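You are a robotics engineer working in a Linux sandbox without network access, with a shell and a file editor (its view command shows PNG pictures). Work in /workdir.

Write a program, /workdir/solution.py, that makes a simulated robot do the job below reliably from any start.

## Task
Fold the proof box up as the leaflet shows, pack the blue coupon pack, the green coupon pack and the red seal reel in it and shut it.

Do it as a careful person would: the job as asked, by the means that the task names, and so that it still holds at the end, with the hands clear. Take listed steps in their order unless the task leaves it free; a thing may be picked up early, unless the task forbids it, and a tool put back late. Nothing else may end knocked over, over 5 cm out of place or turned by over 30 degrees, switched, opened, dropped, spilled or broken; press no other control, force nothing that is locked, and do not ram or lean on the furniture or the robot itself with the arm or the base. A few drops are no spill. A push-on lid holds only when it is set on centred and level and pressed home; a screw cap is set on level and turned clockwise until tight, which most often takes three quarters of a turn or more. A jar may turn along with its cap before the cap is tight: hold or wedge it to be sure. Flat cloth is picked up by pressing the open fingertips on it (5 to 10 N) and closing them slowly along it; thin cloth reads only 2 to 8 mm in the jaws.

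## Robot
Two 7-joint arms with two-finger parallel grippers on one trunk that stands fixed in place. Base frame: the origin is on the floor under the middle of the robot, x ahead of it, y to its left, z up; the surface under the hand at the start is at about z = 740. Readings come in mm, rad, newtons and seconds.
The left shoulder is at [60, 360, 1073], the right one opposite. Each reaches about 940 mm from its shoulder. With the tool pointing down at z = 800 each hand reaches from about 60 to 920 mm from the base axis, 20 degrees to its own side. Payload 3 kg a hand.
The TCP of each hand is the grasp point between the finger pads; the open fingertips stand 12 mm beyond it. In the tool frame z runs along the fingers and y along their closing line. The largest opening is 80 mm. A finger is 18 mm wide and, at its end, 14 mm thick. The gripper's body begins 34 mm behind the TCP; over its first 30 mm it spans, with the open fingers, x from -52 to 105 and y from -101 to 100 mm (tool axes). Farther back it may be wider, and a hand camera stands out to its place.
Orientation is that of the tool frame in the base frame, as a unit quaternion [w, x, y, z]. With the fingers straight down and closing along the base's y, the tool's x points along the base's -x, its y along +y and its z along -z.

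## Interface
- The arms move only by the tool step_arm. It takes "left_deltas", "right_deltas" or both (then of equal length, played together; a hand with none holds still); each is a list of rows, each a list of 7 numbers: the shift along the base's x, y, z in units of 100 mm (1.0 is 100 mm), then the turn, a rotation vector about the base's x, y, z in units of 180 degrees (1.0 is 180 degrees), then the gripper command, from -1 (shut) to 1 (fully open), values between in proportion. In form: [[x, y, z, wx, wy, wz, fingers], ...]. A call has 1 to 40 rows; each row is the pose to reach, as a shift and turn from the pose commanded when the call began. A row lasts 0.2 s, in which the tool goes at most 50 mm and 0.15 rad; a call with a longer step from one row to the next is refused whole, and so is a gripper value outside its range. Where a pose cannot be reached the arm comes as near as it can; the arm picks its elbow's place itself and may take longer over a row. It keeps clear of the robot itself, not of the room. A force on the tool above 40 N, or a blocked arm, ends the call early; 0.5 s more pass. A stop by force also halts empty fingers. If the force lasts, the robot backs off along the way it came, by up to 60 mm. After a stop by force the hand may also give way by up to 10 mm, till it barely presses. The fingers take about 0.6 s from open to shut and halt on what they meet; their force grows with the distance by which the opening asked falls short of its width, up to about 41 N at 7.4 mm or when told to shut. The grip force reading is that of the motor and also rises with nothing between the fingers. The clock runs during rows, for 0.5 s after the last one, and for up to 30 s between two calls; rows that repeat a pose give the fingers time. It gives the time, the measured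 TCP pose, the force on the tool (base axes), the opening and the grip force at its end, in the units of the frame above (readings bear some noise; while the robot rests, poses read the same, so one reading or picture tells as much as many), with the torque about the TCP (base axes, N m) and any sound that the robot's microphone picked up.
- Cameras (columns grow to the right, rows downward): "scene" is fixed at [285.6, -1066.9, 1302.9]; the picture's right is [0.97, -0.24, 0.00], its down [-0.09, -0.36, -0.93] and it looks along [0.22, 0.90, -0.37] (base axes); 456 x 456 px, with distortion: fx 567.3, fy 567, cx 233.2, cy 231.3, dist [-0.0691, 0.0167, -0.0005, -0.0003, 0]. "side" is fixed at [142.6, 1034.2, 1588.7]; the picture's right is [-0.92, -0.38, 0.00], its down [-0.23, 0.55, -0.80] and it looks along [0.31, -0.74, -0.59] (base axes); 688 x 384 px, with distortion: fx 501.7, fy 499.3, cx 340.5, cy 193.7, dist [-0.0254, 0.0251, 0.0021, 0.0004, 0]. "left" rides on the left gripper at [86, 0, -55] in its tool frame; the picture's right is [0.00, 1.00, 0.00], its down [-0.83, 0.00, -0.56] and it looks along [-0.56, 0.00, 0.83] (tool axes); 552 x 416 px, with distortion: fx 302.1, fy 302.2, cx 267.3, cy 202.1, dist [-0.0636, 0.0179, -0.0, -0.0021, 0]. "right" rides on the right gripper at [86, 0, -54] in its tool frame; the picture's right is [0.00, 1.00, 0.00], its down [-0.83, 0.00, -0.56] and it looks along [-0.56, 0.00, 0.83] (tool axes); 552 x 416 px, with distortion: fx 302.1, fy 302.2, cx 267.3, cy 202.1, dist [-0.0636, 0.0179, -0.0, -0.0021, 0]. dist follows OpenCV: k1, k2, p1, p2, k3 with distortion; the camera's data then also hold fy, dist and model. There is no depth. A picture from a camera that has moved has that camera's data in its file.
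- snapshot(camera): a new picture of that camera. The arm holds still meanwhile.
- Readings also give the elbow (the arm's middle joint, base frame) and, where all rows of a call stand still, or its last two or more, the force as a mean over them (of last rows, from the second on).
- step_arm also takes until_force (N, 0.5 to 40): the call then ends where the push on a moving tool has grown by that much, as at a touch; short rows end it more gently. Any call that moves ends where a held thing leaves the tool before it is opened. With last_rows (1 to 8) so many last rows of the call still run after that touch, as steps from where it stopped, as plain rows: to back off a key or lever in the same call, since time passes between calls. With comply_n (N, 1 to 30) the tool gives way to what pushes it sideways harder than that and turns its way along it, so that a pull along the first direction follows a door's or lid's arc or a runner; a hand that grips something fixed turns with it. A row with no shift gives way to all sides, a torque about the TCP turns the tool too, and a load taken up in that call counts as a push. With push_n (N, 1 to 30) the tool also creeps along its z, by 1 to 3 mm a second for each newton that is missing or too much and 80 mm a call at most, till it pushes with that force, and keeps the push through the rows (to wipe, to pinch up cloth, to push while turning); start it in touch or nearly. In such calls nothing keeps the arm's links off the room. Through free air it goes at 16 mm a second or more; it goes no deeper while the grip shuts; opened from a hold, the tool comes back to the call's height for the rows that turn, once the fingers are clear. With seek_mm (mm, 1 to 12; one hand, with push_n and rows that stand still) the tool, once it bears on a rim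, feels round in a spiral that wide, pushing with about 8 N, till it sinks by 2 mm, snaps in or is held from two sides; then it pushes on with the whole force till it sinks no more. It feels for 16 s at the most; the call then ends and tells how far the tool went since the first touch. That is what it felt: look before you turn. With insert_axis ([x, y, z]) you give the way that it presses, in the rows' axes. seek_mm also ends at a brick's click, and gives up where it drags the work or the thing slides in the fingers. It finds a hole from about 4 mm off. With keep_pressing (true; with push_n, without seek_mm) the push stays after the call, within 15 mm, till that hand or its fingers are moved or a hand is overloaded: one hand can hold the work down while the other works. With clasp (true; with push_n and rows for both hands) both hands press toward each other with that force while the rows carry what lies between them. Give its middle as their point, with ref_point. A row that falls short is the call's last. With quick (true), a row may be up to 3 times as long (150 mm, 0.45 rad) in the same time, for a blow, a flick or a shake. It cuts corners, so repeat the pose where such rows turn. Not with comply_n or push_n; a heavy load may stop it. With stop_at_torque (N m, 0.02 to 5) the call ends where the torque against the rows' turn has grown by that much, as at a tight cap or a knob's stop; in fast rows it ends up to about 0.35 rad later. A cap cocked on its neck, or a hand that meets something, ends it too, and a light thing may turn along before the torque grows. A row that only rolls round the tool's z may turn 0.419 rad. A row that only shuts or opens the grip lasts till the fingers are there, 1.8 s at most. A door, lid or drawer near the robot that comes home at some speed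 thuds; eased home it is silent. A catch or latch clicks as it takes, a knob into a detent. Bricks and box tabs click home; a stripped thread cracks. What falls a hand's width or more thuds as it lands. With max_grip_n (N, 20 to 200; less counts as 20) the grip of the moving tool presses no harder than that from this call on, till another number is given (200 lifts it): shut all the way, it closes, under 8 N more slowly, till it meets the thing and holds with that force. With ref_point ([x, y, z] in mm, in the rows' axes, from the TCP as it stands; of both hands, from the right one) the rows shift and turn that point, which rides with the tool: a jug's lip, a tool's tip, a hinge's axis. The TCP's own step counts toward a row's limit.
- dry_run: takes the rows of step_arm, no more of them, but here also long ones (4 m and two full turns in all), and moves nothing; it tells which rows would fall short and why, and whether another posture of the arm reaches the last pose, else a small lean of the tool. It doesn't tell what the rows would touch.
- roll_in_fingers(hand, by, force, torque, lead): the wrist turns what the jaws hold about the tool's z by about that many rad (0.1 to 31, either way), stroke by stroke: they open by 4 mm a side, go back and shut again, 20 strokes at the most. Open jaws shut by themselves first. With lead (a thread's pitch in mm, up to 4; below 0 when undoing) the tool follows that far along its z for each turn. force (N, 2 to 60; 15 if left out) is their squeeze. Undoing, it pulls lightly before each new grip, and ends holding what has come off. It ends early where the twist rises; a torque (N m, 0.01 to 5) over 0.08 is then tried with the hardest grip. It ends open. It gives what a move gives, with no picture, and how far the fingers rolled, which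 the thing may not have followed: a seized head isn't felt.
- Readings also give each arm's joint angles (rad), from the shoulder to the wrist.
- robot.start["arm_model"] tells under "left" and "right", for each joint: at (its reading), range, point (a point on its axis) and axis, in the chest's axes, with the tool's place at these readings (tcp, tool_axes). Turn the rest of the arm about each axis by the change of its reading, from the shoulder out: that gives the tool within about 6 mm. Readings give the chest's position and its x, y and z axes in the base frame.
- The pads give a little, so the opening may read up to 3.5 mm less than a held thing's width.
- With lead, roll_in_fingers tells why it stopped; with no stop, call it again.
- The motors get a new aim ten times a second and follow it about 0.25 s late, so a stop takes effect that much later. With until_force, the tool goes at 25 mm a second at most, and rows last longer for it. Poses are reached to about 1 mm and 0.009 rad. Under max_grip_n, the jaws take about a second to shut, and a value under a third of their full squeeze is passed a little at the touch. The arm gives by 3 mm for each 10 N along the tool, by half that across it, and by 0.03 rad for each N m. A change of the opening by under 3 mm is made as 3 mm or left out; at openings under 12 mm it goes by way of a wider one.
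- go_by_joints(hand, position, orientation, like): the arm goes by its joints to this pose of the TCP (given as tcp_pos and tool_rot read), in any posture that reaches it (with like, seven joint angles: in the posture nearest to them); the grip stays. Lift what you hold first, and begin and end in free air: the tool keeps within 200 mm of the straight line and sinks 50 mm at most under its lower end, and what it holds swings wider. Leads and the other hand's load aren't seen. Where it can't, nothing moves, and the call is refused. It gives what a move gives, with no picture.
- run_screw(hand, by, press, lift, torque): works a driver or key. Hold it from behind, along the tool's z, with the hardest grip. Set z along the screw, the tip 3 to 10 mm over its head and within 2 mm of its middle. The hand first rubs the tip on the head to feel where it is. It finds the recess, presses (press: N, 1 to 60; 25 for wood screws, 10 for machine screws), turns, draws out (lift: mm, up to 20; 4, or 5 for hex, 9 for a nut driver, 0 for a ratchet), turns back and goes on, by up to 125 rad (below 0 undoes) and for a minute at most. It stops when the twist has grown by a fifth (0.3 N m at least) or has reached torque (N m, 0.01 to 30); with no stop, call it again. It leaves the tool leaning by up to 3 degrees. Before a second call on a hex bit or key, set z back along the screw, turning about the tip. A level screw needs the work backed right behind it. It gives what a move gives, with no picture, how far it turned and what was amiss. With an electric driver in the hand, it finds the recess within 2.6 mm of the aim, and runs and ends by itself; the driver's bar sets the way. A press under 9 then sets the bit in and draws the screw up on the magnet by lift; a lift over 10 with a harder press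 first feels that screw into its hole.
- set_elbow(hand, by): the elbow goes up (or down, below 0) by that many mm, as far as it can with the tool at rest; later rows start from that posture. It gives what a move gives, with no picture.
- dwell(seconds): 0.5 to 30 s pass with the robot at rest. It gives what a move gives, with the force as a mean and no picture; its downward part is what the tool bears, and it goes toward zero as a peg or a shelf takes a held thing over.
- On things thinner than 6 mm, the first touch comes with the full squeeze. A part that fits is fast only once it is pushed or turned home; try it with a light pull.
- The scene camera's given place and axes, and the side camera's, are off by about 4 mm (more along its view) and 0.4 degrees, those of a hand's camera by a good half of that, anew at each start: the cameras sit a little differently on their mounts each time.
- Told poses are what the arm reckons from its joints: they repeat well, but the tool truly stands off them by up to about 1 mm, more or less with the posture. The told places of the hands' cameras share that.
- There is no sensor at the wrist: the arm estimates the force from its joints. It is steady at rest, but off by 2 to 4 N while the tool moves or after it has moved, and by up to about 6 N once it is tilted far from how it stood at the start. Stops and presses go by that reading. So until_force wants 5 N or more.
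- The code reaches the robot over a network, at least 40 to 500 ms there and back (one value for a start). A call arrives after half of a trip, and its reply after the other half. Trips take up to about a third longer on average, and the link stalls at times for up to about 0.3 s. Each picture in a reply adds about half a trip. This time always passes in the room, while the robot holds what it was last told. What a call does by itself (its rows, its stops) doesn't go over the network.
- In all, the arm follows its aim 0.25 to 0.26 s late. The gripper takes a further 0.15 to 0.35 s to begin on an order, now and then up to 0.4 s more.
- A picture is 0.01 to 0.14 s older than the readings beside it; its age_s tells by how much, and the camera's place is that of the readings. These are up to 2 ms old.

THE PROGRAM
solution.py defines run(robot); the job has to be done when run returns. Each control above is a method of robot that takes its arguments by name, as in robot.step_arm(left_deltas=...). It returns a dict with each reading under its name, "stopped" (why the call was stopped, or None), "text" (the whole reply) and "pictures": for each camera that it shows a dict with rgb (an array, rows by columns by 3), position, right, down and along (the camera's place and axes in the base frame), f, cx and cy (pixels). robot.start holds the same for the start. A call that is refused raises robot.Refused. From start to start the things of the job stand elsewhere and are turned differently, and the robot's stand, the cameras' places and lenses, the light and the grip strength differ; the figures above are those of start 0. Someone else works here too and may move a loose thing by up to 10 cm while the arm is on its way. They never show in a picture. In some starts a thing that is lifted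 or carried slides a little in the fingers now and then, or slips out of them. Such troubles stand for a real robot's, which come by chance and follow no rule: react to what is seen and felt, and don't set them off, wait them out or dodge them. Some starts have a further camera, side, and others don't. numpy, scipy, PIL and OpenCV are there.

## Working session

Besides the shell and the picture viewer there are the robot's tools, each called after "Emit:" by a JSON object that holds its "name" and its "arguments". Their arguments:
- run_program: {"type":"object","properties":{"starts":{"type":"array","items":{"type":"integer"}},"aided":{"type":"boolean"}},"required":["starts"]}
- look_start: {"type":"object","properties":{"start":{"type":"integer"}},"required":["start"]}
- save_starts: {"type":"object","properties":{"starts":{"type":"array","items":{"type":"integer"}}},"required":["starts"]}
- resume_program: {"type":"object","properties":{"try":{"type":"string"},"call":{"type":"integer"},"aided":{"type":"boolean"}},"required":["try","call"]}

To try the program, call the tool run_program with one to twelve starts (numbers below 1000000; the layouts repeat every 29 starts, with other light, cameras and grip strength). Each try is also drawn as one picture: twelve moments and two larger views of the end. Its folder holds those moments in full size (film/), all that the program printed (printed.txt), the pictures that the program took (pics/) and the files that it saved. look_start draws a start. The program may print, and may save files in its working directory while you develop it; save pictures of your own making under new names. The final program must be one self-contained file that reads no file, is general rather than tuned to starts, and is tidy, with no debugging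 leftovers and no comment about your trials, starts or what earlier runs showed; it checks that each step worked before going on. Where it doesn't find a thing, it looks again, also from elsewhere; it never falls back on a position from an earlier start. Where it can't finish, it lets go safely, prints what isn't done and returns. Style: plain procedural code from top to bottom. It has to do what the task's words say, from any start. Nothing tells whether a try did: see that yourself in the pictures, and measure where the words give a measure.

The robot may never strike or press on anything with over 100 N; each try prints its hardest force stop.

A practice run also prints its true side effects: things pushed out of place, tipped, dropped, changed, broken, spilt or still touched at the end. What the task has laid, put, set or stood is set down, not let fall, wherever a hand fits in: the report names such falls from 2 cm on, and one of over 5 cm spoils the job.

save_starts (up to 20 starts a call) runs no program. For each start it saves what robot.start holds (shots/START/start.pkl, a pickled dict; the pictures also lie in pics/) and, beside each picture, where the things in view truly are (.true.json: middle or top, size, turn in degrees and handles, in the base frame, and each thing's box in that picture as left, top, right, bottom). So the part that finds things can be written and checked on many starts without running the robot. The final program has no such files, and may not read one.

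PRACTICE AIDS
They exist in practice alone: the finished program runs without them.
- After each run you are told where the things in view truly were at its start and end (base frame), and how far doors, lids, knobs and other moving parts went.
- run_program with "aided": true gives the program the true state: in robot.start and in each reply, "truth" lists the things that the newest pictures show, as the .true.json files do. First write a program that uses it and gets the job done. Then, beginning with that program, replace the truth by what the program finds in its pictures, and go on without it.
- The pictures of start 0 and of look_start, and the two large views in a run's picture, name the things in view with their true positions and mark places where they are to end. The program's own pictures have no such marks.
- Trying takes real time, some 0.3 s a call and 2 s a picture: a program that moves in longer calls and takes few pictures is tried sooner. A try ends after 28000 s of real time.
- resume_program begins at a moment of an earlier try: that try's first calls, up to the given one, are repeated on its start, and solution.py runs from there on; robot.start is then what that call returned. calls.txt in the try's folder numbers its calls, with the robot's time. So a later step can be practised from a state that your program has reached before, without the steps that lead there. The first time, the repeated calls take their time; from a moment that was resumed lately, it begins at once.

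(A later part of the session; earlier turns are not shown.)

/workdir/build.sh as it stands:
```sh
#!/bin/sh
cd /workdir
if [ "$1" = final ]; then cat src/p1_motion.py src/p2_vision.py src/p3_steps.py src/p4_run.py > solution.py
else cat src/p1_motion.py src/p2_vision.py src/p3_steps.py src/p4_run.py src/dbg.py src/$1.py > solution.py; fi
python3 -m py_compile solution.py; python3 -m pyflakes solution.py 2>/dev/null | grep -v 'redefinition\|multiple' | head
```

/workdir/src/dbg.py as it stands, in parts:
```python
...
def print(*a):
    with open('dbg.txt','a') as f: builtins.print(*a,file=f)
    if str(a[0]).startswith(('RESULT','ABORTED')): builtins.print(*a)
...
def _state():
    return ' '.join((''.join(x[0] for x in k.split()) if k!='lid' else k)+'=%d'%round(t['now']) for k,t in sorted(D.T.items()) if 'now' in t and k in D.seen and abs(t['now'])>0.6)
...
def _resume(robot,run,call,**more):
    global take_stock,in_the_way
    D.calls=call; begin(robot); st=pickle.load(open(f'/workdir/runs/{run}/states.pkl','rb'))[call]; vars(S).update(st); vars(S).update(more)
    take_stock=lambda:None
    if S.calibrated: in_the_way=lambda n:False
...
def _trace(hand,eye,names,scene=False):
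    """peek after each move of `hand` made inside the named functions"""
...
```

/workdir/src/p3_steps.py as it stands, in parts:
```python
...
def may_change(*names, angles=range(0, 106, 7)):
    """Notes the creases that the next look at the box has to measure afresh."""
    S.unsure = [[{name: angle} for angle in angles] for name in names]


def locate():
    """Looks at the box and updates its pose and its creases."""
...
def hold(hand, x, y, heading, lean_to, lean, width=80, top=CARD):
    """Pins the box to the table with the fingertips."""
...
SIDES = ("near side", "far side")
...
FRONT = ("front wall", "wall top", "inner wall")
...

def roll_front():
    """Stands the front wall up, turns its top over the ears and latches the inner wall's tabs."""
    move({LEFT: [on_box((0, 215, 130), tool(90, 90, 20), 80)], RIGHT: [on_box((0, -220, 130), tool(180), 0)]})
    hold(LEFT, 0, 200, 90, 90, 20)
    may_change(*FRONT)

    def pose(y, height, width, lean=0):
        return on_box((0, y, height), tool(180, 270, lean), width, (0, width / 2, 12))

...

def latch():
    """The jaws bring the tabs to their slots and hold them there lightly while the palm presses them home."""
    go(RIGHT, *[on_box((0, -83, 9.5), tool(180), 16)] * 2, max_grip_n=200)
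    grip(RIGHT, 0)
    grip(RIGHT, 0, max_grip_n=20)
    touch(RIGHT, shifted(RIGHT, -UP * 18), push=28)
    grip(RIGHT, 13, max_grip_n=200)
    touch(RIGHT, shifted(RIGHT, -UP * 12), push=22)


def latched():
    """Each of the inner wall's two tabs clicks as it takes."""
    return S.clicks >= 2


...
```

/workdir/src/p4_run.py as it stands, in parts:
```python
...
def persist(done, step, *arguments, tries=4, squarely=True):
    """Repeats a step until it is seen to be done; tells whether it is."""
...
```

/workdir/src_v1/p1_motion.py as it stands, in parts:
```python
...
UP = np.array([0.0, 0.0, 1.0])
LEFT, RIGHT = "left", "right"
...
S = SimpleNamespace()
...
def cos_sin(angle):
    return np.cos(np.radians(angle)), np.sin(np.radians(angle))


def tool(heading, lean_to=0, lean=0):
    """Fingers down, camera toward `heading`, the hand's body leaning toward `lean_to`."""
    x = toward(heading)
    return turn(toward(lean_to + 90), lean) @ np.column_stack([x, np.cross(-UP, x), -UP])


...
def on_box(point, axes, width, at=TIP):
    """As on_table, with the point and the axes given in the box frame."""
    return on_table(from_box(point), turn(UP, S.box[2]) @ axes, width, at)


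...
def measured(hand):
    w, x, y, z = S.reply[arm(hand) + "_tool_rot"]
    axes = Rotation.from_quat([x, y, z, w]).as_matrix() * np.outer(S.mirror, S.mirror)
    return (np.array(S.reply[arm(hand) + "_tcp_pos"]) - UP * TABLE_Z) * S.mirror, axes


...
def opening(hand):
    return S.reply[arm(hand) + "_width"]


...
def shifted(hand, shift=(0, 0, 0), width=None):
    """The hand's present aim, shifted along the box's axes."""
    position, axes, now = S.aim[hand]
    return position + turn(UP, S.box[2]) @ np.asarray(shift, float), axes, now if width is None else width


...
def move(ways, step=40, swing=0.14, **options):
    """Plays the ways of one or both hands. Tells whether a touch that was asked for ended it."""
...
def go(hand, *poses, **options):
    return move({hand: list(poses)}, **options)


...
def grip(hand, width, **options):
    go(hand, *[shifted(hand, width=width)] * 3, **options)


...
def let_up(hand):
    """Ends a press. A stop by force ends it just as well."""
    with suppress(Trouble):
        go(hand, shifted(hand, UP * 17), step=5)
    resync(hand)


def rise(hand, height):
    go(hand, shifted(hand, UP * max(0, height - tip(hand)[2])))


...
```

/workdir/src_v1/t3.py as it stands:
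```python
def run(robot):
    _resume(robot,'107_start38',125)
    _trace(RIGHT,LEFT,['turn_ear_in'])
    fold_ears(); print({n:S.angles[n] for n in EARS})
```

```bash
cd /workdir && cat src/p2_vision.py
```

```text
# ---------------------------------------------------------------- the blank

CARD = 3.0


def both(outline):
    """An outline that is symmetric about the box's Y axis, from its half at X > 0."""
    return outline + [(-x, y) for x, y in reversed(outline)]


def panels_of_blank():
    """name: (parent, point on the crease, direction away from the crease, convex outline when flat)"""
    panels = {
        "bottom": (None, (0, 0), 0, both([(91.5, -86.5), (91.5, 86.5)])),
        "front wall": ("bottom", (0, -86.5), 270, both([(91.5, -134.5), (91.5, -86.5)])),
        "wall top": ("front wall", (0, -134.5), 270, both([(88, -141.3), (88, -134.5)])),
        "inner wall": ("wall top", (0, -141.3), 270, both([(85.5, -187.3), (88.3, -141.3)])),
        "back wall": ("bottom", (0, 86.5), 90, both([(91.5, 86.5), (91.5, 134.5)])),
        "lid": ("back wall", (0, 134.5), 90, both([(87, 134.5), (87, 297.7)])),
        "flap": ("lid", (0, 297.7), 90, both([(82, 297.7), (70, 336.5)])),
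    }
    for name, sign in (("near", -1), ("far", 1)):
        out = 90 - 90 * sign
        half = {
            "side": ("bottom", (91.5, 0), out, [(91.5, -83), (139.5, -83), (139.5, 83), (91.5, 83)]),
            "front ear": (name + " side", (115, -83), 270,
                          [(94, -83), (94, -143), (127, -143), (137.5, -125), (137.5, -83)]),
            "back ear": (name + " side", (115, 83), 90,
                         [(94, 83), (94, 137.3), (127, 137.3), (137.5, 121), (137.5, 83)]),
            "wing": ("lid", (87, 0), out,
                     [(87, 138), (102, 147), (115, 161.5), (124, 179), (127, 192), (127, 275), (87, 290.5)]),
            "tab": ("inner wall", (0, -186.5), 270, [(31, -186.5), (34, -190.3), (66, -190.3), (69, -186.5)]),
        }
        for part, (parent, (x, y), away, outline) in half.items():
            panels[f"{name} {part}"] = (parent, (sign * x, y), away, [(sign * u, v) for u, v in outline])
    return panels


PANELS = panels_of_blank()
PRISMS = {name: np.array([(x, y, z) for z in (0, CARD) for x, y in panel[3]], float) for name, panel in PANELS.items()}


def fold_up(box, angles):
    """For each panel the rotation and shift from the flat blank to where it is in the work frame."""
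    placed = {"bottom": (turn(UP, box[2]), np.array([box[0], box[1], 0.0]))}
    for name, (parent, (x, y), away, _) in PANELS.items():
        if parent:
            rotation, shift = placed[parent]
            crease = np.array([x, y, CARD / 2])
            bent = rotation @ turn(toward(away - 90), angles[name]) if angles[name] else rotation
            placed[name] = (bent, shift + rotation @ crease - bent @ crease)
    return placed


# ---------------------------------------------------------------- pictures

def view_from(shot, camera, hand_pose):
    view = SimpleNamespace(camera=camera, rgb=np.asarray(shot["rgb"], np.float32),
                           position=(np.array(shot["position"]) - UP * TABLE_Z) * S.mirror,
                           axes=np.array([shot["right"], shot["down"], shot["along"]]) * S.mirror,
                           focal=np.array([shot["f"], shot.get("fy", shot["f"])]),
                           centre=np.array([shot["cx"], shot["cy"]]), lens=shot.get("dist", [0] * 5))
    position, axes, width = hand_pose
    view.clear = np.ones(view.rgb.shape[:2], np.uint8)
    for sign in (-1, 1):
        finger = [(x, sign * (width / 2 + y), z) for x, y, z in
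                  ((10, -1, 12), (10, 15, 12), (-10, -1, 12), (-10, -1, -8), (-18, 8, -36), (12, 16, -8), (12, 38, -30))]
        corners = pixels(view, position + np.array(finger) @ axes.T)
        cv2.fillConvexPoly(view.clear, cv2.convexHull(np.int32(corners)), 0)
    view.clear = cv2.erode(view.clear, np.ones((15, 15), np.uint8))
    return view


def look(hand):
    camera = arm(hand)
    view = view_from(S.robot.snapshot(camera=camera)["pictures"][camera], camera, (*measured(hand), opening(hand)))
    if camera not in S.grey:
        S.grey[camera] = commonest_tint(view)
    return coloured(view)


def commonest_tint(view):
    """The tint of the bare table, which is grey, in this camera."""
    rgb = cv2.blur(view.rgb, (5, 5))[view.clear > 0] + 2
    tints = np.log(rgb[:, [0, 2]] / rgb[:, [1]])
    counts = np.histogram2d(*tints.T, bins=61, range=[[-0.305, 0.305]] * 2)[0]
    red, blue = np.unravel_index(cv2.GaussianBlur(counts, (0, 0), 1.5).argmax(), counts.shape)
    return np.exp(np.array([red - 30, 0, blue - 30], np.float32) / 100)


def coloured(view):
    """Adds the colours as logarithms, free of the camera's tint, and how far each pixel is brown card."""
    view.log = np.log(cv2.GaussianBlur(view.rgb, (0, 0), 0.7) / S.grey[view.camera] + 2)
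    red, green, blue = np.moveaxis(view.log, -1, 0)
    view.card = np.clip((red - blue - 0.12) / 0.3, 0, 1) * (red - green < 0.55)
    return view


def pinhole(view, points, mount=None):
    """Where points of the work frame fall in the camera, at unit depth."""
    mount = S.mount[view.camera] if mount is None else mount
    seen = (np.asarray(points, float) - view.position) @ view.axes.T
    seen = seen + mount[:3] + np.cross(np.radians(mount[3:]), seen)
    return seen[..., :2] / np.maximum(seen[..., 2:], 1.0)


def through_lens(view, flat):
    k1, k2, p1, p2, k3 = view.lens
    x, y = np.moveaxis(np.clip(flat, -1.5, 1.5), -1, 0)
    r2 = x * x + y * y
    gain = 1 + k1 * r2 + k2 * r2 ** 2 + k3 * r2 ** 3
    bent = [x * gain + 2 * p1 * x * y + p2 * (r2 + 2 * x * x), y * gain + p1 * (r2 + 2 * y * y) + 2 * p2 * x * y]
    return np.stack(bent, -1) * view.focal + view.centre


def pixels(view, points):
    return through_lens(view, pinhole(view, points))


def sample(image, at):
    at = np.float32(at)
    return cv2.remap(image, at[..., 0], at[..., 1], cv2.INTER_LINEAR)


def grid(xs, ys, z):
    return np.stack(np.broadcast_arrays(xs[:, None], ys[None, :], z), -1)


def from_above(views, points, layer):
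    """The mean of a layer of the views at a grid of points; NaN where none of them sees the point."""
    total, count = 0.0, 0.0
    for view in views:
        at = pixels(view, points)
        seen = sample(np.float32(view.clear), at) > 0.99
        total = total + sample(np.float32(layer(view)), at) * seen
        count = count + seen
    return np.where(count > 0, total / np.maximum(count, 1), np.nan)


# ---------------------------------------------------------------- finding the box

def search_box(views, angles, middle, spread):
    """The pose within `spread` of `middle` at which the box's outline from above matches best."""
    cell, half = 5.0, 75
    xs, ys = np.arange(100, 1000, cell), np.arange(-800, 800, cell)
    points = grid(xs, ys, CARD)
    card = from_above(views, points, lambda view: view.card)
    card = np.pad(np.float32(np.nan_to_num(2 * card - 1)), half)
    allowed = np.uint8(np.all(abs(points[..., :2] - middle[:2]) < spread[:2], axis=-1))
    best = (-np.inf, None)
    for yaw in middle[2] + np.arange(-spread[2], spread[2], 3):
        shape = np.zeros((2 * half + 1,) * 2, np.float32)
        for name, (rotation, shift) in fold_up((0, 0, yaw), angles).items():
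            corners = (PRISMS[name] @ rotation.T + shift)[:, [1, 0]] / cell + half
            cv2.fillConvexPoly(shape, cv2.convexHull(np.int32(corners * 16)), 1, shift=4)
        rim = cv2.dilate(shape, np.ones((9, 9), np.uint8)) - shape
        pattern = shape / shape.sum() - rim / rim.sum()
        _, score, _, (j, i) = cv2.minMaxLoc(cv2.matchTemplate(card, pattern, cv2.TM_CCORR), allowed)
        best = max(best, (score, np.array([xs[i], ys[j], yaw], float)), key=lambda found: found[0])
    return best[1]


def outline_of(view, placed):
    """The panels' outlines in the camera, and the mask that they fill at `scale` pixels a unit."""
    scale, middle = 300, 400
    mask, hulls = np.zeros((2 * middle, 2 * middle), np.uint8), {}
    for name, (rotation, shift) in placed.items():
        flat = np.clip(pinhole(view, PRISMS[name] @ rotation.T + shift), -20, 20)
        order = cv2.convexHull(np.float32(flat), returnPoints=False).ravel()
        hulls[name] = (order, flat)
        cv2.fillConvexPoly(mask, np.int32((flat[order] * scale + middle) * 16), 1, shift=4)
    return hulls, lambda flat: sample(mask, flat * scale + middle)


def edges_seen(view, placed, reach):
    """Points on the box's outline, each with the card's edge found within `reach` pixels of it."""
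    hulls, covered = outline_of(view, placed)
    names, points, normals = [], [], []
    for name, (order, flat) in hulls.items():
        for a, b in zip(order, np.roll(order, -1)):
            along = flat[b] - flat[a]
            count = min(int(np.linalg.norm(along) * view.focal[0] / 6), 60)
            for t in (np.arange(count) + 0.5) / max(count, 1):
                names.append(name)
                points.append(PRISMS[name][a] * (1 - t) + PRISMS[name][b] * t)
                normals.append(np.array([along[1], -along[0]]) / np.linalg.norm(along))
    names, points, normals = np.array(names), np.array(points), np.array(normals)
    flat = pinhole(view, place_points(names, points, placed))
    offsets = np.arange(-reach - 4, reach + 4.1, 0.5)
    lines = flat[:, None] + normals[:, None] * offsets[:, None] / view.focal[0]
    at = through_lens(view, lines)
    close = abs(offsets) <= 5
    usable = ~covered(lines)[:, (offsets >= 2) & close].any(1) & sample(view.clear, at)[:, close].all(1)
    card = sample(view.card, at)
    kernel = np.concatenate([np.ones(8), [0], -np.ones(8)]) / 8
    drop = np.lib.stride_tricks.sliding_window_view(card, 17, axis=1) @ kernel
    peak = (drop - 0.15 * abs(offsets[8:-8]) / reach).argmax(1)
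    rows = np.arange(len(peak))
    window = card[rows[:, None], peak[:, None] + np.arange(17)]
    found = usable & (drop[rows, peak] > 0.55) & (peak > 0) & (peak < drop.shape[1] - 1)
    offset = offsets[peak] - 0.25 + 0.5 * window.sum(1)
    target = flat + normals * offset[:, None] / view.focal[0]
    return SimpleNamespace(view=view, names=names[found], points=points[found], normals=normals[found],
                           target=target[found], expected=usable.sum())


def place_points(names, points, placed):
    result = np.empty_like(points)
    for name in np.unique(names):
        rotation, shift = placed[name]
        result[names == name] = points[names == name] @ rotation.T + shift
    return result


def misses(edges, placed, mount=None):
    flat = pinhole(edges.view, place_points(edges.names, edges.points, placed), mount)
    return ((flat - edges.target) * edges.normals).sum(1) * edges.view.focal[0]


def fit_box(views, box, angles, loose=(), calibrate=False):
    """Fits the box's pose and its `loose` creases to the views, and if asked the cameras' mounts.

    Gives the pose, the angles and the share of the outline that was found where it should be.
    """
    cameras = sorted({view.camera for view in views}) if calibrate else []
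    guess = np.concatenate([box, [angles[name] for name in loose], np.zeros(6 * len(cameras))])
    spread = np.array([100, 100, 100] + [6] * len(loose) + [0.5, 0.5, 0.7, 0.05, 0.05, 0.05] * len(cameras))

    def unpack(values):
        mounts = dict(zip(cameras, values[3 + len(loose):].reshape(-1, 6)))
        return values[:3], {**angles, **dict(zip(loose, values[3:]))}, mounts

    def residuals(values, softness):
        pose, bends, mounts = unpack(values)
        placed = fold_up(pose, bends)
        errors = np.concatenate([misses(edges, placed, mounts.get(edges.view.camera)) for edges in found])
        errors = np.sign(errors) * softness * np.sqrt(np.log1p((errors / softness) ** 2))
        return np.concatenate([errors, (values - guess) / spread])

    values = guess
    for reach in (22, 10, 4):
        placed = fold_up(*unpack(values)[:2])
        found = [edges_seen(view, placed, reach) for view in views]
        if sum(len(edges.names) for edges in found) < 30:
            return box, angles, 0.0
        values = least_squares(residuals, values, args=(reach / 4,), x_scale=np.minimum(spread, 1), max_nfev=12).x
        S.mount.update(unpack(values)[2])
    pose, bends, _ = unpack(values)
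    good = sum((abs(misses(edges, fold_up(pose, bends))) < 2).sum() for edges in found)
    return pose, bends, good / sum(edges.expected for edges in found)


def likeliest(views, choices):
    """Of several settings for some creases, the one whose outline agrees best with the views."""
    across = np.stack(np.meshgrid(np.arange(-1, 1, 0.008), np.arange(-0.7, 0.7, 0.008)), -1)
    scores = np.array([-0.2 * sum(abs(S.angles[name] - angle) for name, angle in choice.items()) for choice in choices])
    for view in views:
        at = through_lens(view, across)
        evidence = (2 * sample(view.card, at) - 1) * sample(view.clear, at)
        for i, choice in enumerate(choices):
            covered = outline_of(view, fold_up(S.box, {**S.angles, **choice}))[1]
            scores[i] += (evidence * covered(across)).sum()
    return choices[scores.argmax()]


def roughness(view):
    light = view.log[..., 1]
    return cv2.GaussianBlur(abs(light - cv2.GaussianBlur(light, (0, 0), 2)), (0, 0), 1.5)


def ear_seen(views, name):
    """An ear's angle. It stands in front of other card, so it is told by the flutes along its top edge."""
    x, y = np.sign(PANELS[name][1])
    top = np.array([(137.5 * x, along * y, CARD / 2) for along in np.arange(95, 121, 1.5)])
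    angles = np.arange(-25, 126, 2)
    placed = [fold_up(S.box, {**S.angles, name: angle})[name] for angle in angles]
    seen = from_above(views, np.array([top @ rotation.T + shift for rotation, shift in placed]), roughness)
    return float(angles[np.nan_to_num(seen).mean(1).argmax()])


# ---------------------------------------------------------------- finding the other things

ITEMS = {"blue coupon pack": SimpleNamespace(channel=2, width=48, radius=54, seat=(15, 41)),
         "green coupon pack": SimpleNamespace(channel=1, width=48, radius=54, seat=(27, -25)),
         "red seal reel": SimpleNamespace(channel=0, width=52, radius=27, seat=(-53, -16))}
ITEM_HEIGHT = 21.5
CELL = 4.0
XS, YS = np.arange(160, 960, CELL), np.arange(-760, 760, CELL)


def colour_of(view, name):
    """How far each pixel has the item's colour, from 0 to 1."""
    red, green, blue = np.moveaxis(view.log, -1, 0)
    lead = (red - green - 0.2, np.minimum(green - red, 3 * (green - blue)), np.minimum(blue - red, 2 * (blue - green)))
    return np.clip((lead[ITEMS[name].channel] - 0.15) / 0.3, 0, 1)


def warmth(view):
    return view.log[..., 0] - view.log[..., 2]


def search_item(views, name):
    """The item's rough place: a patch of its colour and size that is not part of something larger."""
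    points = grid(XS, YS, ITEM_HEIGHT)
    maps = np.nan_to_num([from_above([view], points, lambda v: colour_of(v, name)) for view in views])
    grey = abs(from_above(views, points, warmth)) < 0.1
    joined = cv2.morphologyEx(np.uint8(maps.max(0) > 0.6), cv2.MORPH_CLOSE, np.ones((5, 5), np.uint8))
    count, labels, stats, _ = cv2.connectedComponentsWithStats(joined)
    best = (0, None)
    for label in range(1, count):
        area = stats[label, cv2.CC_STAT_AREA] * CELL ** 2
        if 400 < area < 6500:
            weight = maps.sum(0) * (labels == label)
            middle = (points[..., :2] * weight[..., None]).sum((0, 1)) / weight.sum()
            ring = abs(np.linalg.norm(points[..., :2] - middle, axis=-1) - 75) < 15
            surround = max(grey[ring].mean(), float(np.all(abs(to_box([*middle, 0])[:2] - (0, 110)) < (130, 230))))
            best = max(best, (surround * min(area, 1500), middle), key=lambda found: found[0])
    return best[1] if best[0] > 200 else None


def table_edge(views):
    """How far ahead the table begins: where the pictures brighten along their whole width, from floor to top."""
    xs = np.arange(210, 560, 2.0)
    points = grid(xs, YS[abs(YS) < 480], 0)
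    light = np.hstack([from_above([view], points, lambda v: np.where(v.card > 0.3, np.nan, v.log[..., 2])) for view in views])
    step = np.ma.median(np.ma.masked_invalid(light[8:] - light[:-8]), axis=1).filled(0)
    if step.max() < 0.15:
        raise Trouble("the table's edge was not found")
    return xs[step.argmax() + 4]


def footprint(box, x_half, y_from, y_to):
    """Each cell's distance from a rectangle in the box frame."""
    x, y, _ = np.moveaxis(to_box(grid(XS, YS, 0), box), -1, 0)
    return np.hypot(np.maximum(abs(x) - x_half, 0), np.maximum(np.maximum(y_from - y, y - y_to), 0))


def distance_from(place):
    return np.linalg.norm(grid(XS, YS, 0)[..., :2] - place, axis=-1)


def clutter(views):
    """The cells of the table that are taken up by things that have no part in the job."""
    taken = ~(abs(from_above(views, grid(XS, YS, 0), warmth)) < 0.1)
    taken &= (footprint(S.box, 140, -191, 337) > 10) & (XS[:, None] > S.edge + 10)
    for name, place in S.places.items():
        taken &= distance_from(place) > ITEMS[name].radius + 25
    return cv2.morphologyEx(np.uint8(taken), cv2.MORPH_OPEN, np.ones((5, 5), np.uint8)) > 0
```

```bash
cd /workdir && cat src/dbg.py src/t2.py src/t3.py; cat dev/sum.sh
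```

```text
# ---------------------------------------------------------------- DEBUG (not part of the final file)
import pickle, traceback, sys
np.set_printoptions(suppress=True, precision=1, linewidth=150)
D = SimpleNamespace(T={}, n=0, log=[], seen=set(), calls=0, elbows=False)
import builtins
def print(*a):
    with open('dbg.txt','a') as f: builtins.print(*a,file=f)
    if str(a[0]).startswith(('RESULT','ABORTED')): builtins.print(*a)
def _caller():
    names=[f.name for f in traceback.extract_stack() if f.filename==__file__ and not f.name.startswith('_') and f.name not in('run','move','go','touch','step_arm','snapshot','dwell','<module>','<lambda>','<listcomp>','<dictcomp>','attempt','call','look','look_with_both','overlook')]
    return '/'.join(names[-3:])
def elbow_swing(hand):
    shoulder = np.array(S.robot.start["arm_model"][arm(hand)]["point"][0]) + S.reply["chest position"]
    reach = np.cross(np.array(S.reply[arm(hand) + "_tcp_pos"]) - shoulder, UP)
    return abs((S.reply[arm(hand) + "_elbow"] - shoulder) @ reach) / np.linalg.norm(reach)
class _Proxy:
    def __init__(s, robot): s.r=robot; s.start=dict(robot.start); s.start.setdefault('arm_model',{'left':{'point':[[60,360,0]]},'right':{'point':[[60,-360,0]]}}); s.Refused=robot.Refused; s._note(robot.start)
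    def _note(s, r):
        if r.get('truth'):
            D.seen=set()
            for t in r['truth']:
                n=t['name'].replace('proof box ',''); D.T[n]=t; D.seen.add(n)
    def __getattr__(s, name):
        def call(**kw):
            r=getattr(s.r,name)(**kw); s._note(r); D.calls+=1
            if name=='snapshot':
                D.n+=1
                pic={k:v for k,v in r['pictures'][kw['camera']].items() if k!='rgb'}
                D.log.append(dict(call=D.calls,cam=kw['camera'],pic=pic,truth=r.get('truth'),who=_caller(),mirror=S.mirror[1],box=np.array(S.box),angles=dict(getattr(S,'angles',{})),
                                  reply={k:v for k,v in S.reply.items() if k not in('pictures','truth','text','arm_model')}))
                pickle.dump(D.log,open('log.pkl','wb'))
            elif name=='step_arm':
                extra=[l for l in r['text'].split('\n') if not l.startswith(('time','left_','right_','chest','stopped','left joints','right joints','stops so far','truth'))]
                bad='out of reach' in r['text'] or (r['stopped'] and 'as much' not in r['stopped'])
                if bad or any('thud' in l or 'click' in l for l in extra):
                    print(f"  #{D.calls} [{r['time']:.0f}] {_caller()}", (r['stopped'] or '')[:100], *[l[:160] for l in extra], *[(h[0],np.array(r[h+'_tcp_pos']).round().tolist(),r[h+'_force']) for h in ('left','right') if h+'_deltas' in kw])
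            if name=='go_by_joints': print(f'  #{D.calls} go_by_joints',kw['hand'],r['stopped'] or '')
            if D.elbows and name!='snapshot' and name!='dry_run' and 'left_elbow' in r:
                S.reply=r
                for h in (LEFT,RIGHT):
                    e=elbow_swing(h)
                    if abs(e-D.sw.get(h,0))>70: print(f'  #{D.calls} {_caller()} {name} {h} elbow swing {e:.0f}',r[arm(h)+'_joint angles']); D.sw[h]=e
            return r
        return call
_PIV={'right side':(91.5,0),'left side':(-91.5,0),'front wall':(0,-86.5),'back wall':(0,86.5)}
def _truebox():
    T={n:D.T[n] for n in D.seen}; m=S.mirror[1]
    P=[(0,0)] if 'proof box' in T else []; Q=[T['proof box']['centre'][:2]] if P else []
    for n in _PIV:
        if n in T: P.append(_PIV[n]); Q.append(T[n]['pivot'][:2])
    if 'lid' in T and abs(T.get('back wall',{'now':9})['now'])<3: P.append((0,134.5)); Q.append(T['lid']['pivot'][:2])
    if 'lid flap' in T and abs(T['lid flap']['pivot'][2]-741.5)<8: P.append((0,297.7)); Q.append(T['lid flap']['pivot'][:2])
    if len(P)<3: return None
    P=np.array(P,float)@[1,1j]; Q=np.array(Q,float)@[1,1j]
    e=np.sum((Q-Q.mean())*np.conj(P-P.mean())); e/=abs(e); o=Q.mean()-e*P.mean(); yaw=np.degrees(np.angle(e))
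    if m<0: yaw=(180-yaw+180)%360-180
    return np.array([o.real,o.imag*m,yaw])
def _state():
    return ' '.join((''.join(x[0] for x in k.split()) if k!='lid' else k)+'=%d'%round(t['now']) for k,t in sorted(D.T.items()) if 'now' in t and k in D.seen and abs(t['now'])>0.6)
_begin=begin
def begin(robot):
    P=_Proxy(robot)
    if 'left_tcp_pos' not in P.start: P.start.update({k:v for k,v in robot.dwell(seconds=0.5).items() if k!='pictures'}); D.calls+=1
    _begin(P)
_locate=locate
def locate():
    try: v=_locate()
    finally:
        t=_truebox(); ab=lambda k:(''.join(x[0] for x in k.split()) if k not in('lid','flap') else k)
        tr={k:x for k,x in (y.split('=') for y in _state().split())}; new=' '.join(f'{k}={x}' for k,x in tr.items() if abs(int(x)-int(D.tr.get(k,0)))>1); D.tr.update(tr)
        print(f'#{D.calls} {_caller().replace("/locate","").replace("do_the_job/","").replace("persist/","")}:',S.box,'err',(S.box-t) if t is not None else '','|',' '.join('%s=%d'%(ab(k),round(a)) for k,a in S.angles.items() if a and k not in S.fixed),'| TRUE',new)
        D.states[D.calls]=pickle.loads(pickle.dumps({k:v for k,v in vars(S).items() if k not in('robot','reply')})); pickle.dump(D.states,open('states.pkl','wb'))
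    return v
D.states={}; D.sw={}; D.tr={}
_sight_closely=sight_closely
def sight_closely(hand,name):
    R=_sight_closely(hand,name); r=R[1]; t=D.T.get(name)
    print(f'  #{D.calls} sight {name[:4]}',S.places[name],round(r),'size',round(R[0]),'err',(S.places[name]-np.array(t['centre'][:2])*S.mirror[:2],round(t['centre'][2]),round((r-t['yaw']*S.mirror[1]+90)%180-90) if 'yaw' in t else '') if t else '')
    return R
_let_go=let_go
def let_go():
    e=sys.exc_info()[1]
    print('  TROUBLE',D.calls,[(f.name,f.lineno) for f in traceback.extract_tb(e.__traceback__)][1:] if e else ''); S.robot.r.snapshot(camera='scene'); D.calls+=1
    D.troubles+=1
    if D.troubles>D.max_troubles: raise SystemExit
    _let_go()
D.troubles=0; D.max_troubles=9
_take_stock=take_stock
def take_stock():
    _take_stock(); print('stock: goal',S.goal,'edge',S.edge,{k[:4]:v.round().tolist() for k,v in S.places.items()})
def _resume(robot,run,call,**more):
    global take_stock,in_the_way
    D.calls=call; begin(robot); st=pickle.load(open(f'/workdir/runs/{run}/states.pkl','rb'))[call]; vars(S).update(st); vars(S).update(more)
    take_stock=lambda:None
    if S.calibrated: in_the_way=lambda n:False
def _peek(h,tag=''):
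    look(h); print('  peek',D.calls,tag,_truebox(),_state(),'tilt',D.T.get('proof box',{}).get('tilt'),force(LEFT),force(RIGHT))
def _fine(h,tag=''):
    look(h); T=D.T; print('  fine',D.calls,tag,' '.join('%s=%.1f'%(''.join(x[0] for x in k.split()),t['now']) for k,t in sorted(T.items()) if 'now' in t and k in D.seen and abs(t['now'])>3),'| tip',tip(other(h)),'w',opening(other(h)),S.reply[arm(other(h))+'_grip_force'],force(other(h)),'clicks',S.clicks)
def _job():
    try: print('RESULT',do_the_job()); lift_hands(200)
    except SystemExit: print('ABORTED')
def _trace(hand,eye,names,scene=False):
    """peek after each move of `hand` made inside the named functions"""
    global move
    inner=move
    def traced(ways,**kw):
        r=inner(ways,**kw)
        st=[f for f in traceback.extract_stack() if f.name in names]
        if st and list(ways)==[hand] and sum(f.name=='traced' for f in traceback.extract_stack())==1:
            _fine(eye,f'L{st[-1].lineno} {"STOP" if r else ""}')
            if scene: S.robot.r.snapshot(camera='scene'); D.calls+=1
        return r
    move=traced
def _lidtrace(names):
    global move
    inner=move
    def traced(ways,**kw):
        try: r=inner(ways,**kw)
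        finally:
            st=[f for f in traceback.extract_stack() if f.name in names]
            if st and sum(f.name=='traced' for f in traceback.extract_stack())==1 and not any(f.name in('start_lid','hold_tray','locate') for f in traceback.extract_stack()):
                S.robot.snapshot(camera='scene'); T=D.T; m=S.mirror
                g=lambda n:(round(T[n]['now'],1) if n in D.seen else None)
                pv=lambda n:(to_box((np.array(T[n]['pivot'])-UP*740)*m)[1:] if n in D.seen else None)
                print(f'  {D.calls} L{st[-1].lineno}',list(ways)[0][0],'bw',_bw(),'lid',g('lid'),'lf',g('lid flap'),'ears',g('left back ear'),g('right back ear'),'tilt',T.get('proof box',{}).get('tilt'),'fwY',pv('front wall'),'flaphinge',pv('lid flap'),'L',tip(LEFT,(-9,0,12))[1:],force(LEFT)[1:],'R',tip(RIGHT,(-9,0,12))[1:],force(RIGHT)[1:])
        return r
    move=traced
def _bw():
    """back wall angle from the truth, also where the wall itself is not in view"""
    T=D.T
    if 'back wall' in D.seen: return round(T['back wall']['now'],1)
    if 'lid' in D.seen: return round(float(np.degrees(np.arcsin(np.clip((T['lid']['pivot'][2]-741.5)/48,-1,1)))))
_back_wall_seen=back_wall_seen
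def back_wall_seen():
    r=_back_wall_seen(); print(f'  #{D.calls} back_wall_seen',r,'true',_bw(),D.T['lid']['now']); D.checks+=1; return 0 if D.checks==D.force_fallback else r
D.force_fallback=0; D.checks=0
def _drop(name,x,y,heading,tries=4):
    """carries the item over a point of the box frame, lets it fall and runs the recovery"""
    D.max_troubles=999
    locate(); hand=pick(name); h=box_height()+24
    go(hand,shifted(hand,UP*(h-tip(hand)[2])),step=25)
    go(hand,*[on_box((x,y,h),tool(heading),0)]*2,step=30)
    S.held=None; grip(hand,ITEMS[name].width+6,max_grip_n=200); S.lost.add(name); S.off_seat.pop(name,None)
    _let_go(); S.troubled=True
    overlook(); t=D.T[name]
    print(f'DROP {name[:4]} at {x,y,heading} -> pic {D.n}',to_box((np.array(t['centre'])-UP*740)*S.mirror),{k:t[k] for k in('yaw','tilt') if k in t})
    ok=persist(lambda: S.off_seat.get(name, np.inf) < 5, pack, name, squarely=False,tries=tries); t=D.T[name]
    print('DROPPED',ok,to_box((np.array(t['centre'])-UP*740)*S.mirror),{k:t[k] for k in('yaw','tilt') if k in t},_state())
    return ok
_propped_up=propped_up
def propped_up(hand,name):
    r=_propped_up(hand,name)
    if r: print('  propped',round(r),D.T[name]['centre'][2]-740 if name in D.T else '')
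    return r
def run(robot):
    begin(robot); _job()
def run(robot):
    D.calls=206; begin(robot); st=pickle.load(open(f'/workdir/runs/125_start137/states.pkl','rb'))[193]; st.pop('aim'); vars(S).update(st)
    S.aim={h:(*measured(h),opening(h)) for h in (LEFT,RIGHT)}
    def rep(tag):
        _fine(LEFT,tag); S.robot.snapshot(camera='scene'); print('   ',_truebox(),D.T['proof box'].get('tilt'),force(LEFT),[(n,to_box((np.array(t['pivot'])-UP*740)*S.mirror)[1:],to_box((np.array(t['centre'])-UP*740)*S.mirror)[1:]) for n,t in D.T.items() if n in('inner wall','front wall')])
    def pose(y, height, width, lean=0):
        return on_box((0, y, height), tool(180, 270, lean), width, (0, width / 2, 12))
    rep('now')
    go(RIGHT, *[pose(width - 89, 8.5, width) for width in (28, 28, 23, 23, 18, 18, 14, 14)]); rep('closed')
#!/bin/sh
# summary of troubles in a run
for d in /workdir/runs/$1_*; do echo "== $(basename $d) $(tail -1 $d/dbg.txt | cut -c1-80)"; grep "thud\|limit\|out of reach\|^[a-z ]*: [a-z]" $d/dbg.txt | grep -v "^stock" | sed 's/(the readings are from//; s/the commanded pose is now the measured.*//; s/the force on the tool passed its//' | cut -c1-150; grep "^#" $d/dbg.txt | grep -v "pack\|persist\|slide\|stock\|calib" | awk '{print $2}' | sed 's,/.*,,; s/://' | uniq -c | awk '($1>1 && $2!~/side|wing/) || $1>2 {print "   repeated:",$0}'; done
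```

```bash
cd /workdir && grep -n -A14 "^#181" runs/125_start130/dbg.txt | cut -c1-330; echo; grep -n -A12 "^#193" runs/125_start137/dbg.txt | cut -c1-330; sed -n 180,202p runs/125_start130/calls.txt | cut -c1-160
```

```text
11:#181 raise_front: [ 508.  -117.5   -1.9] err [-0.5 -0.3 -0.2] | fw=18 ns=86 fs=87 | TRUE fw=15 wt=6
12-  #192 [346] do_the_job/persist/roll_front stopped in row 12 (left hand): the force on the tool passed its limit at 40 N (the readings are from ('r', [507.0, -189.0, 777.0], [-0.3, 1.8, -1.7])
13-roll front: stopped in row 12 (left hand): the force on the tool passed its limit at 40 N (the readings are from after the stop); the commanded pose is now the measured one
14-  TROUBLE 192 [('roll_front', 1130), ('go', 176), ('move', 171)]
15-#201 persist: [ 509.1 -110.2   -1.7] err [-0.5 -0.6 -0.2] | fw=75 wt=5 iw=6 ns=86 fs=89 | TRUE fw=49 iw=21 rfe=85 wt=55
16-  #256 go_by_joints right 
17-#258 roll_front: [ 509.  -114.2   -1.4] err [-1.2 -0.5 -0.2] | fw=18 wt=0 iw=63 ns=86 fs=88 | TRUE fw=12 rfe=82 wt=46
18-#314 roll_front: [ 512.3 -118.4   -1.1] err [-1.1 -0.6 -0.3] | fw=18 wt=-2 iw=67 ns=86 fs=88 | TRUE wt=48
19-RESULT the front wall is not latched; the box is not folded, packed or shut

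10:#193 raise_front: [ 501.  -115.1   -1.8] err [-0.6  1.5 -0.1] | fw=16 ns=86 fs=87 | TRUE fw=14 wt=9
11-  #204 [393] do_the_job/persist/roll_front stopped in row 15 (right hand): the held thing left the tool; the commanded pose is now the measured ('r', [499.0, -192.0, 768.0], [-2.2, 3.9, 1.3])
12-#249 roll_front: [ 500.3 -118.5   -1.7] err [-0.6  1.3  0.1] | fw=50 wt=100 iw=-5 ns=86 fs=88 | TRUE fw=50 iw=49 rfe=85 wt=55
13-  #304 go_by_joints right 
14-#306 roll_front: [ 501.3 -144.7   -0.5] err [-1.1  1.3 -0.1] | fw=15 wt=23 iw=76 ns=87 fs=88 | TRUE fw=13 iw=47 rfe=82 wt=51
15-#316 slide_box: [ 501.  -113.8   -0.2] err [-0.5  1.4 -0.1] | fw=33 wt=21 iw=57 ns=86 fs=88 | TRUE 
16-#372 roll_front: [ 499.8 -142.2    2.6] err [-1.   1.4 -0.1] | fw=9 wt=24 iw=81 ns=86 fs=87 | TRUE 
17-RESULT the front wall is not latched; the box is not folded, packed or shut
180 321.4 s snapshot
181 321.7 s snapshot
182 325.4 s step_arm
183 327.6 s step_arm
184 329.5 s step_arm
185 331.5 s step_arm
186 332.9 s step_arm
187 334.6 s step_arm
188 335.8 s step_arm
189 338.7 s step_arm
190 341.2 s step_arm
191 343.4 s step_arm
192 346.5 s step_arm
193 346.8 s snapshot
194 348.2 s step_arm
195 349.9 s step_arm
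196 351.7 s step_arm
197 353.4 s step_arm
198 355.2 s step_arm
199 358.8 s step_arm
200 359.0 s snapshot
201 359.3 s snapshot
202 363.1 s step_arm
```

```bash
cd /workdir && cp -r src src_v2 && python3 - <<'EOF'
import re
p='src/p3_steps.py'; s=open(p).read()
a=s.index('def roll_front():'); b=s.index('def latch():')
new='''def at_front(y, height, width, lean=0):
    """The jaws across the front wall, with the corner of the inner finger's pad at this place."""
    return on_box((0, y, height), tool(180, 270, lean), width, (0, width / 2, 12))


def inner_wall_face(angle, radius):
    """A point on the inner wall when it and the wall top are turned by this much in all over the upright front wall."""
    cos, sin = cos_sin(angle)
    cos_half, sin_half = cos_sin(angle / 2)
    return -86.5 + 6.8 * sin_half + radius * sin - 1.5 * cos, 49.5 + 6.8 * cos_half + radius * cos + 1.5 * sin


def push_front_over():
    """Stands the straight front wall up with the shut fingers, turns the inner wall level and opens over them."""
    go(RIGHT, at_front(-220, 110, 0, 15), at_front(-220, 25, 0, 15))
    go(RIGHT, at_front(-215, 10, 0, 15), step=8)
    way = []
    for angle in range(10, 91, 8):
        cos, sin = cos_sin(angle)
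        way.append(at_front(-100.5 - 100 * cos - 1.5 * sin, max(10, 100 * sin - 13), 0, 15 * min(1, (90 - angle) / 30)))
    go(RIGHT, *way)
    way = [inner_wall_face(angle, 32 + angle / 8) for angle in range(10, 91, 10)]
    go(RIGHT, *[at_front(y - 14, height, 0) for y, height in way])
    go(RIGHT, *[at_front(*inner_wall_face(90, 31), width) for width in (15, 30, 45, 56, 56, 56, 56)])


def catch_front():
    """Takes a front wall that has sprung back bent: the outer finger stands it up as the inner one comes down on it."""
    go(RIGHT, at_front(-175, 130, 70, 25), at_front(-175, 50, 70, 25))
    go(RIGHT, *[at_front(y, height, 70, 25) for y, height in ((-150, 50), (-110, 70), (-80, 72), (-66, 66))], step=10)
    go(RIGHT, *[at_front(-52, 58, 42, 25)] * 3, step=5)


def squeeze_front(from_angle):
    """Turns the inner wall down between the jaws, and tells whether it has come near enough to its slots."""
    way = []
    for angle, gap, radius in ((100, 16, 32), (110, 12, 33), (120, 8, 34), (130, 5, 35),
                               (140, 3, 37), (148, 2, 39), (154, 2, 41), (158, 2, 42)):
        y, height = inner_wall_face(angle, radius)
        way += [at_front(y, height, y + 88 + gap)] * (angle >= from_angle)
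    for _ in range(8):
        if not go(RIGHT, *way, until_force=16, step=4):
            break
        passed = sum(position[2] > measured(RIGHT)[0][2] for position, _, _ in way)
        way = way[max(0, passed - 1):]
        go(RIGHT, shifted(RIGHT, UP * 3))
    let_up(LEFT)
    go(RIGHT, at_front(-57, 12, 33), at_front(-57, 8.5, 33), at_front(-57, 8.5, 33), step=2)
    go(RIGHT, *[at_front(width - 89, 8.5, width) for width in (28, 28, 23, 23, 18, 18, 14, 14)])
    return opening(RIGHT) < 30


def roll_front():
    """Stands the front wall up, turns its top over the ears and latches the inner wall's tabs."""
    move({LEFT: [on_box((0, 215, 130), tool(90, 90, 20), 80)], RIGHT: [on_box((0, -220, 130), tool(180), 0)]})
    hold(LEFT, 0, 200, 90, 90, 20)
    S.unsure = [[dict(zip(FRONT, (wall, *bends))) for wall in (12, 30, 50, 70, 90)
                 for bends in ((5, 0), (30, 10), (50, 25), (55, 55), (90, 90))]]
    bent = S.angles["wall top"] + S.angles["inner wall"] > 30
    (catch_front if bent else push_front_over)()
    for _ in range(6 * squeeze_front(120 if bent else 100)):
        if not latched():
            with suppress(Trouble):
                latch()
    grip(RIGHT, 80)
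    rise(RIGHT, 75)
    if latched():
        S.angles.update(dict.fromkeys(FRONT, 90) | dict.fromkeys(SIDES, 89.5))
        S.fixed.update(FRONT + SIDES)
        may_change()
    locate()


'''
s=s[:a]+new+s[b:]
open(p,'w').write(s)
EOF
cat > src/t3.py <<'EOF'
CASES={}
def run(robot):
    run_,call=open('/workdir/case.txt').read().split()[:2]
    _resume(robot,run_,int(call))
    S.unsure = [[dict(zip(FRONT, (wall, *bends))) for wall in (12, 30, 50, 70, 90)
                 for bends in ((5, 0), (30, 10), (50, 25), (55, 55), (90, 90))]]
    S.troubled=False
    locate()
    _trace(RIGHT,LEFT,['catch_front','squeeze_front','push_front_over','latch'],scene=True)
    print('RESULT',persist(latched, roll_front, tries=1),_state())
EOF
echo "125_start130 201" > case.txt; ./build.sh t3; python3 --version
```

```text
Python 3.13.15
```

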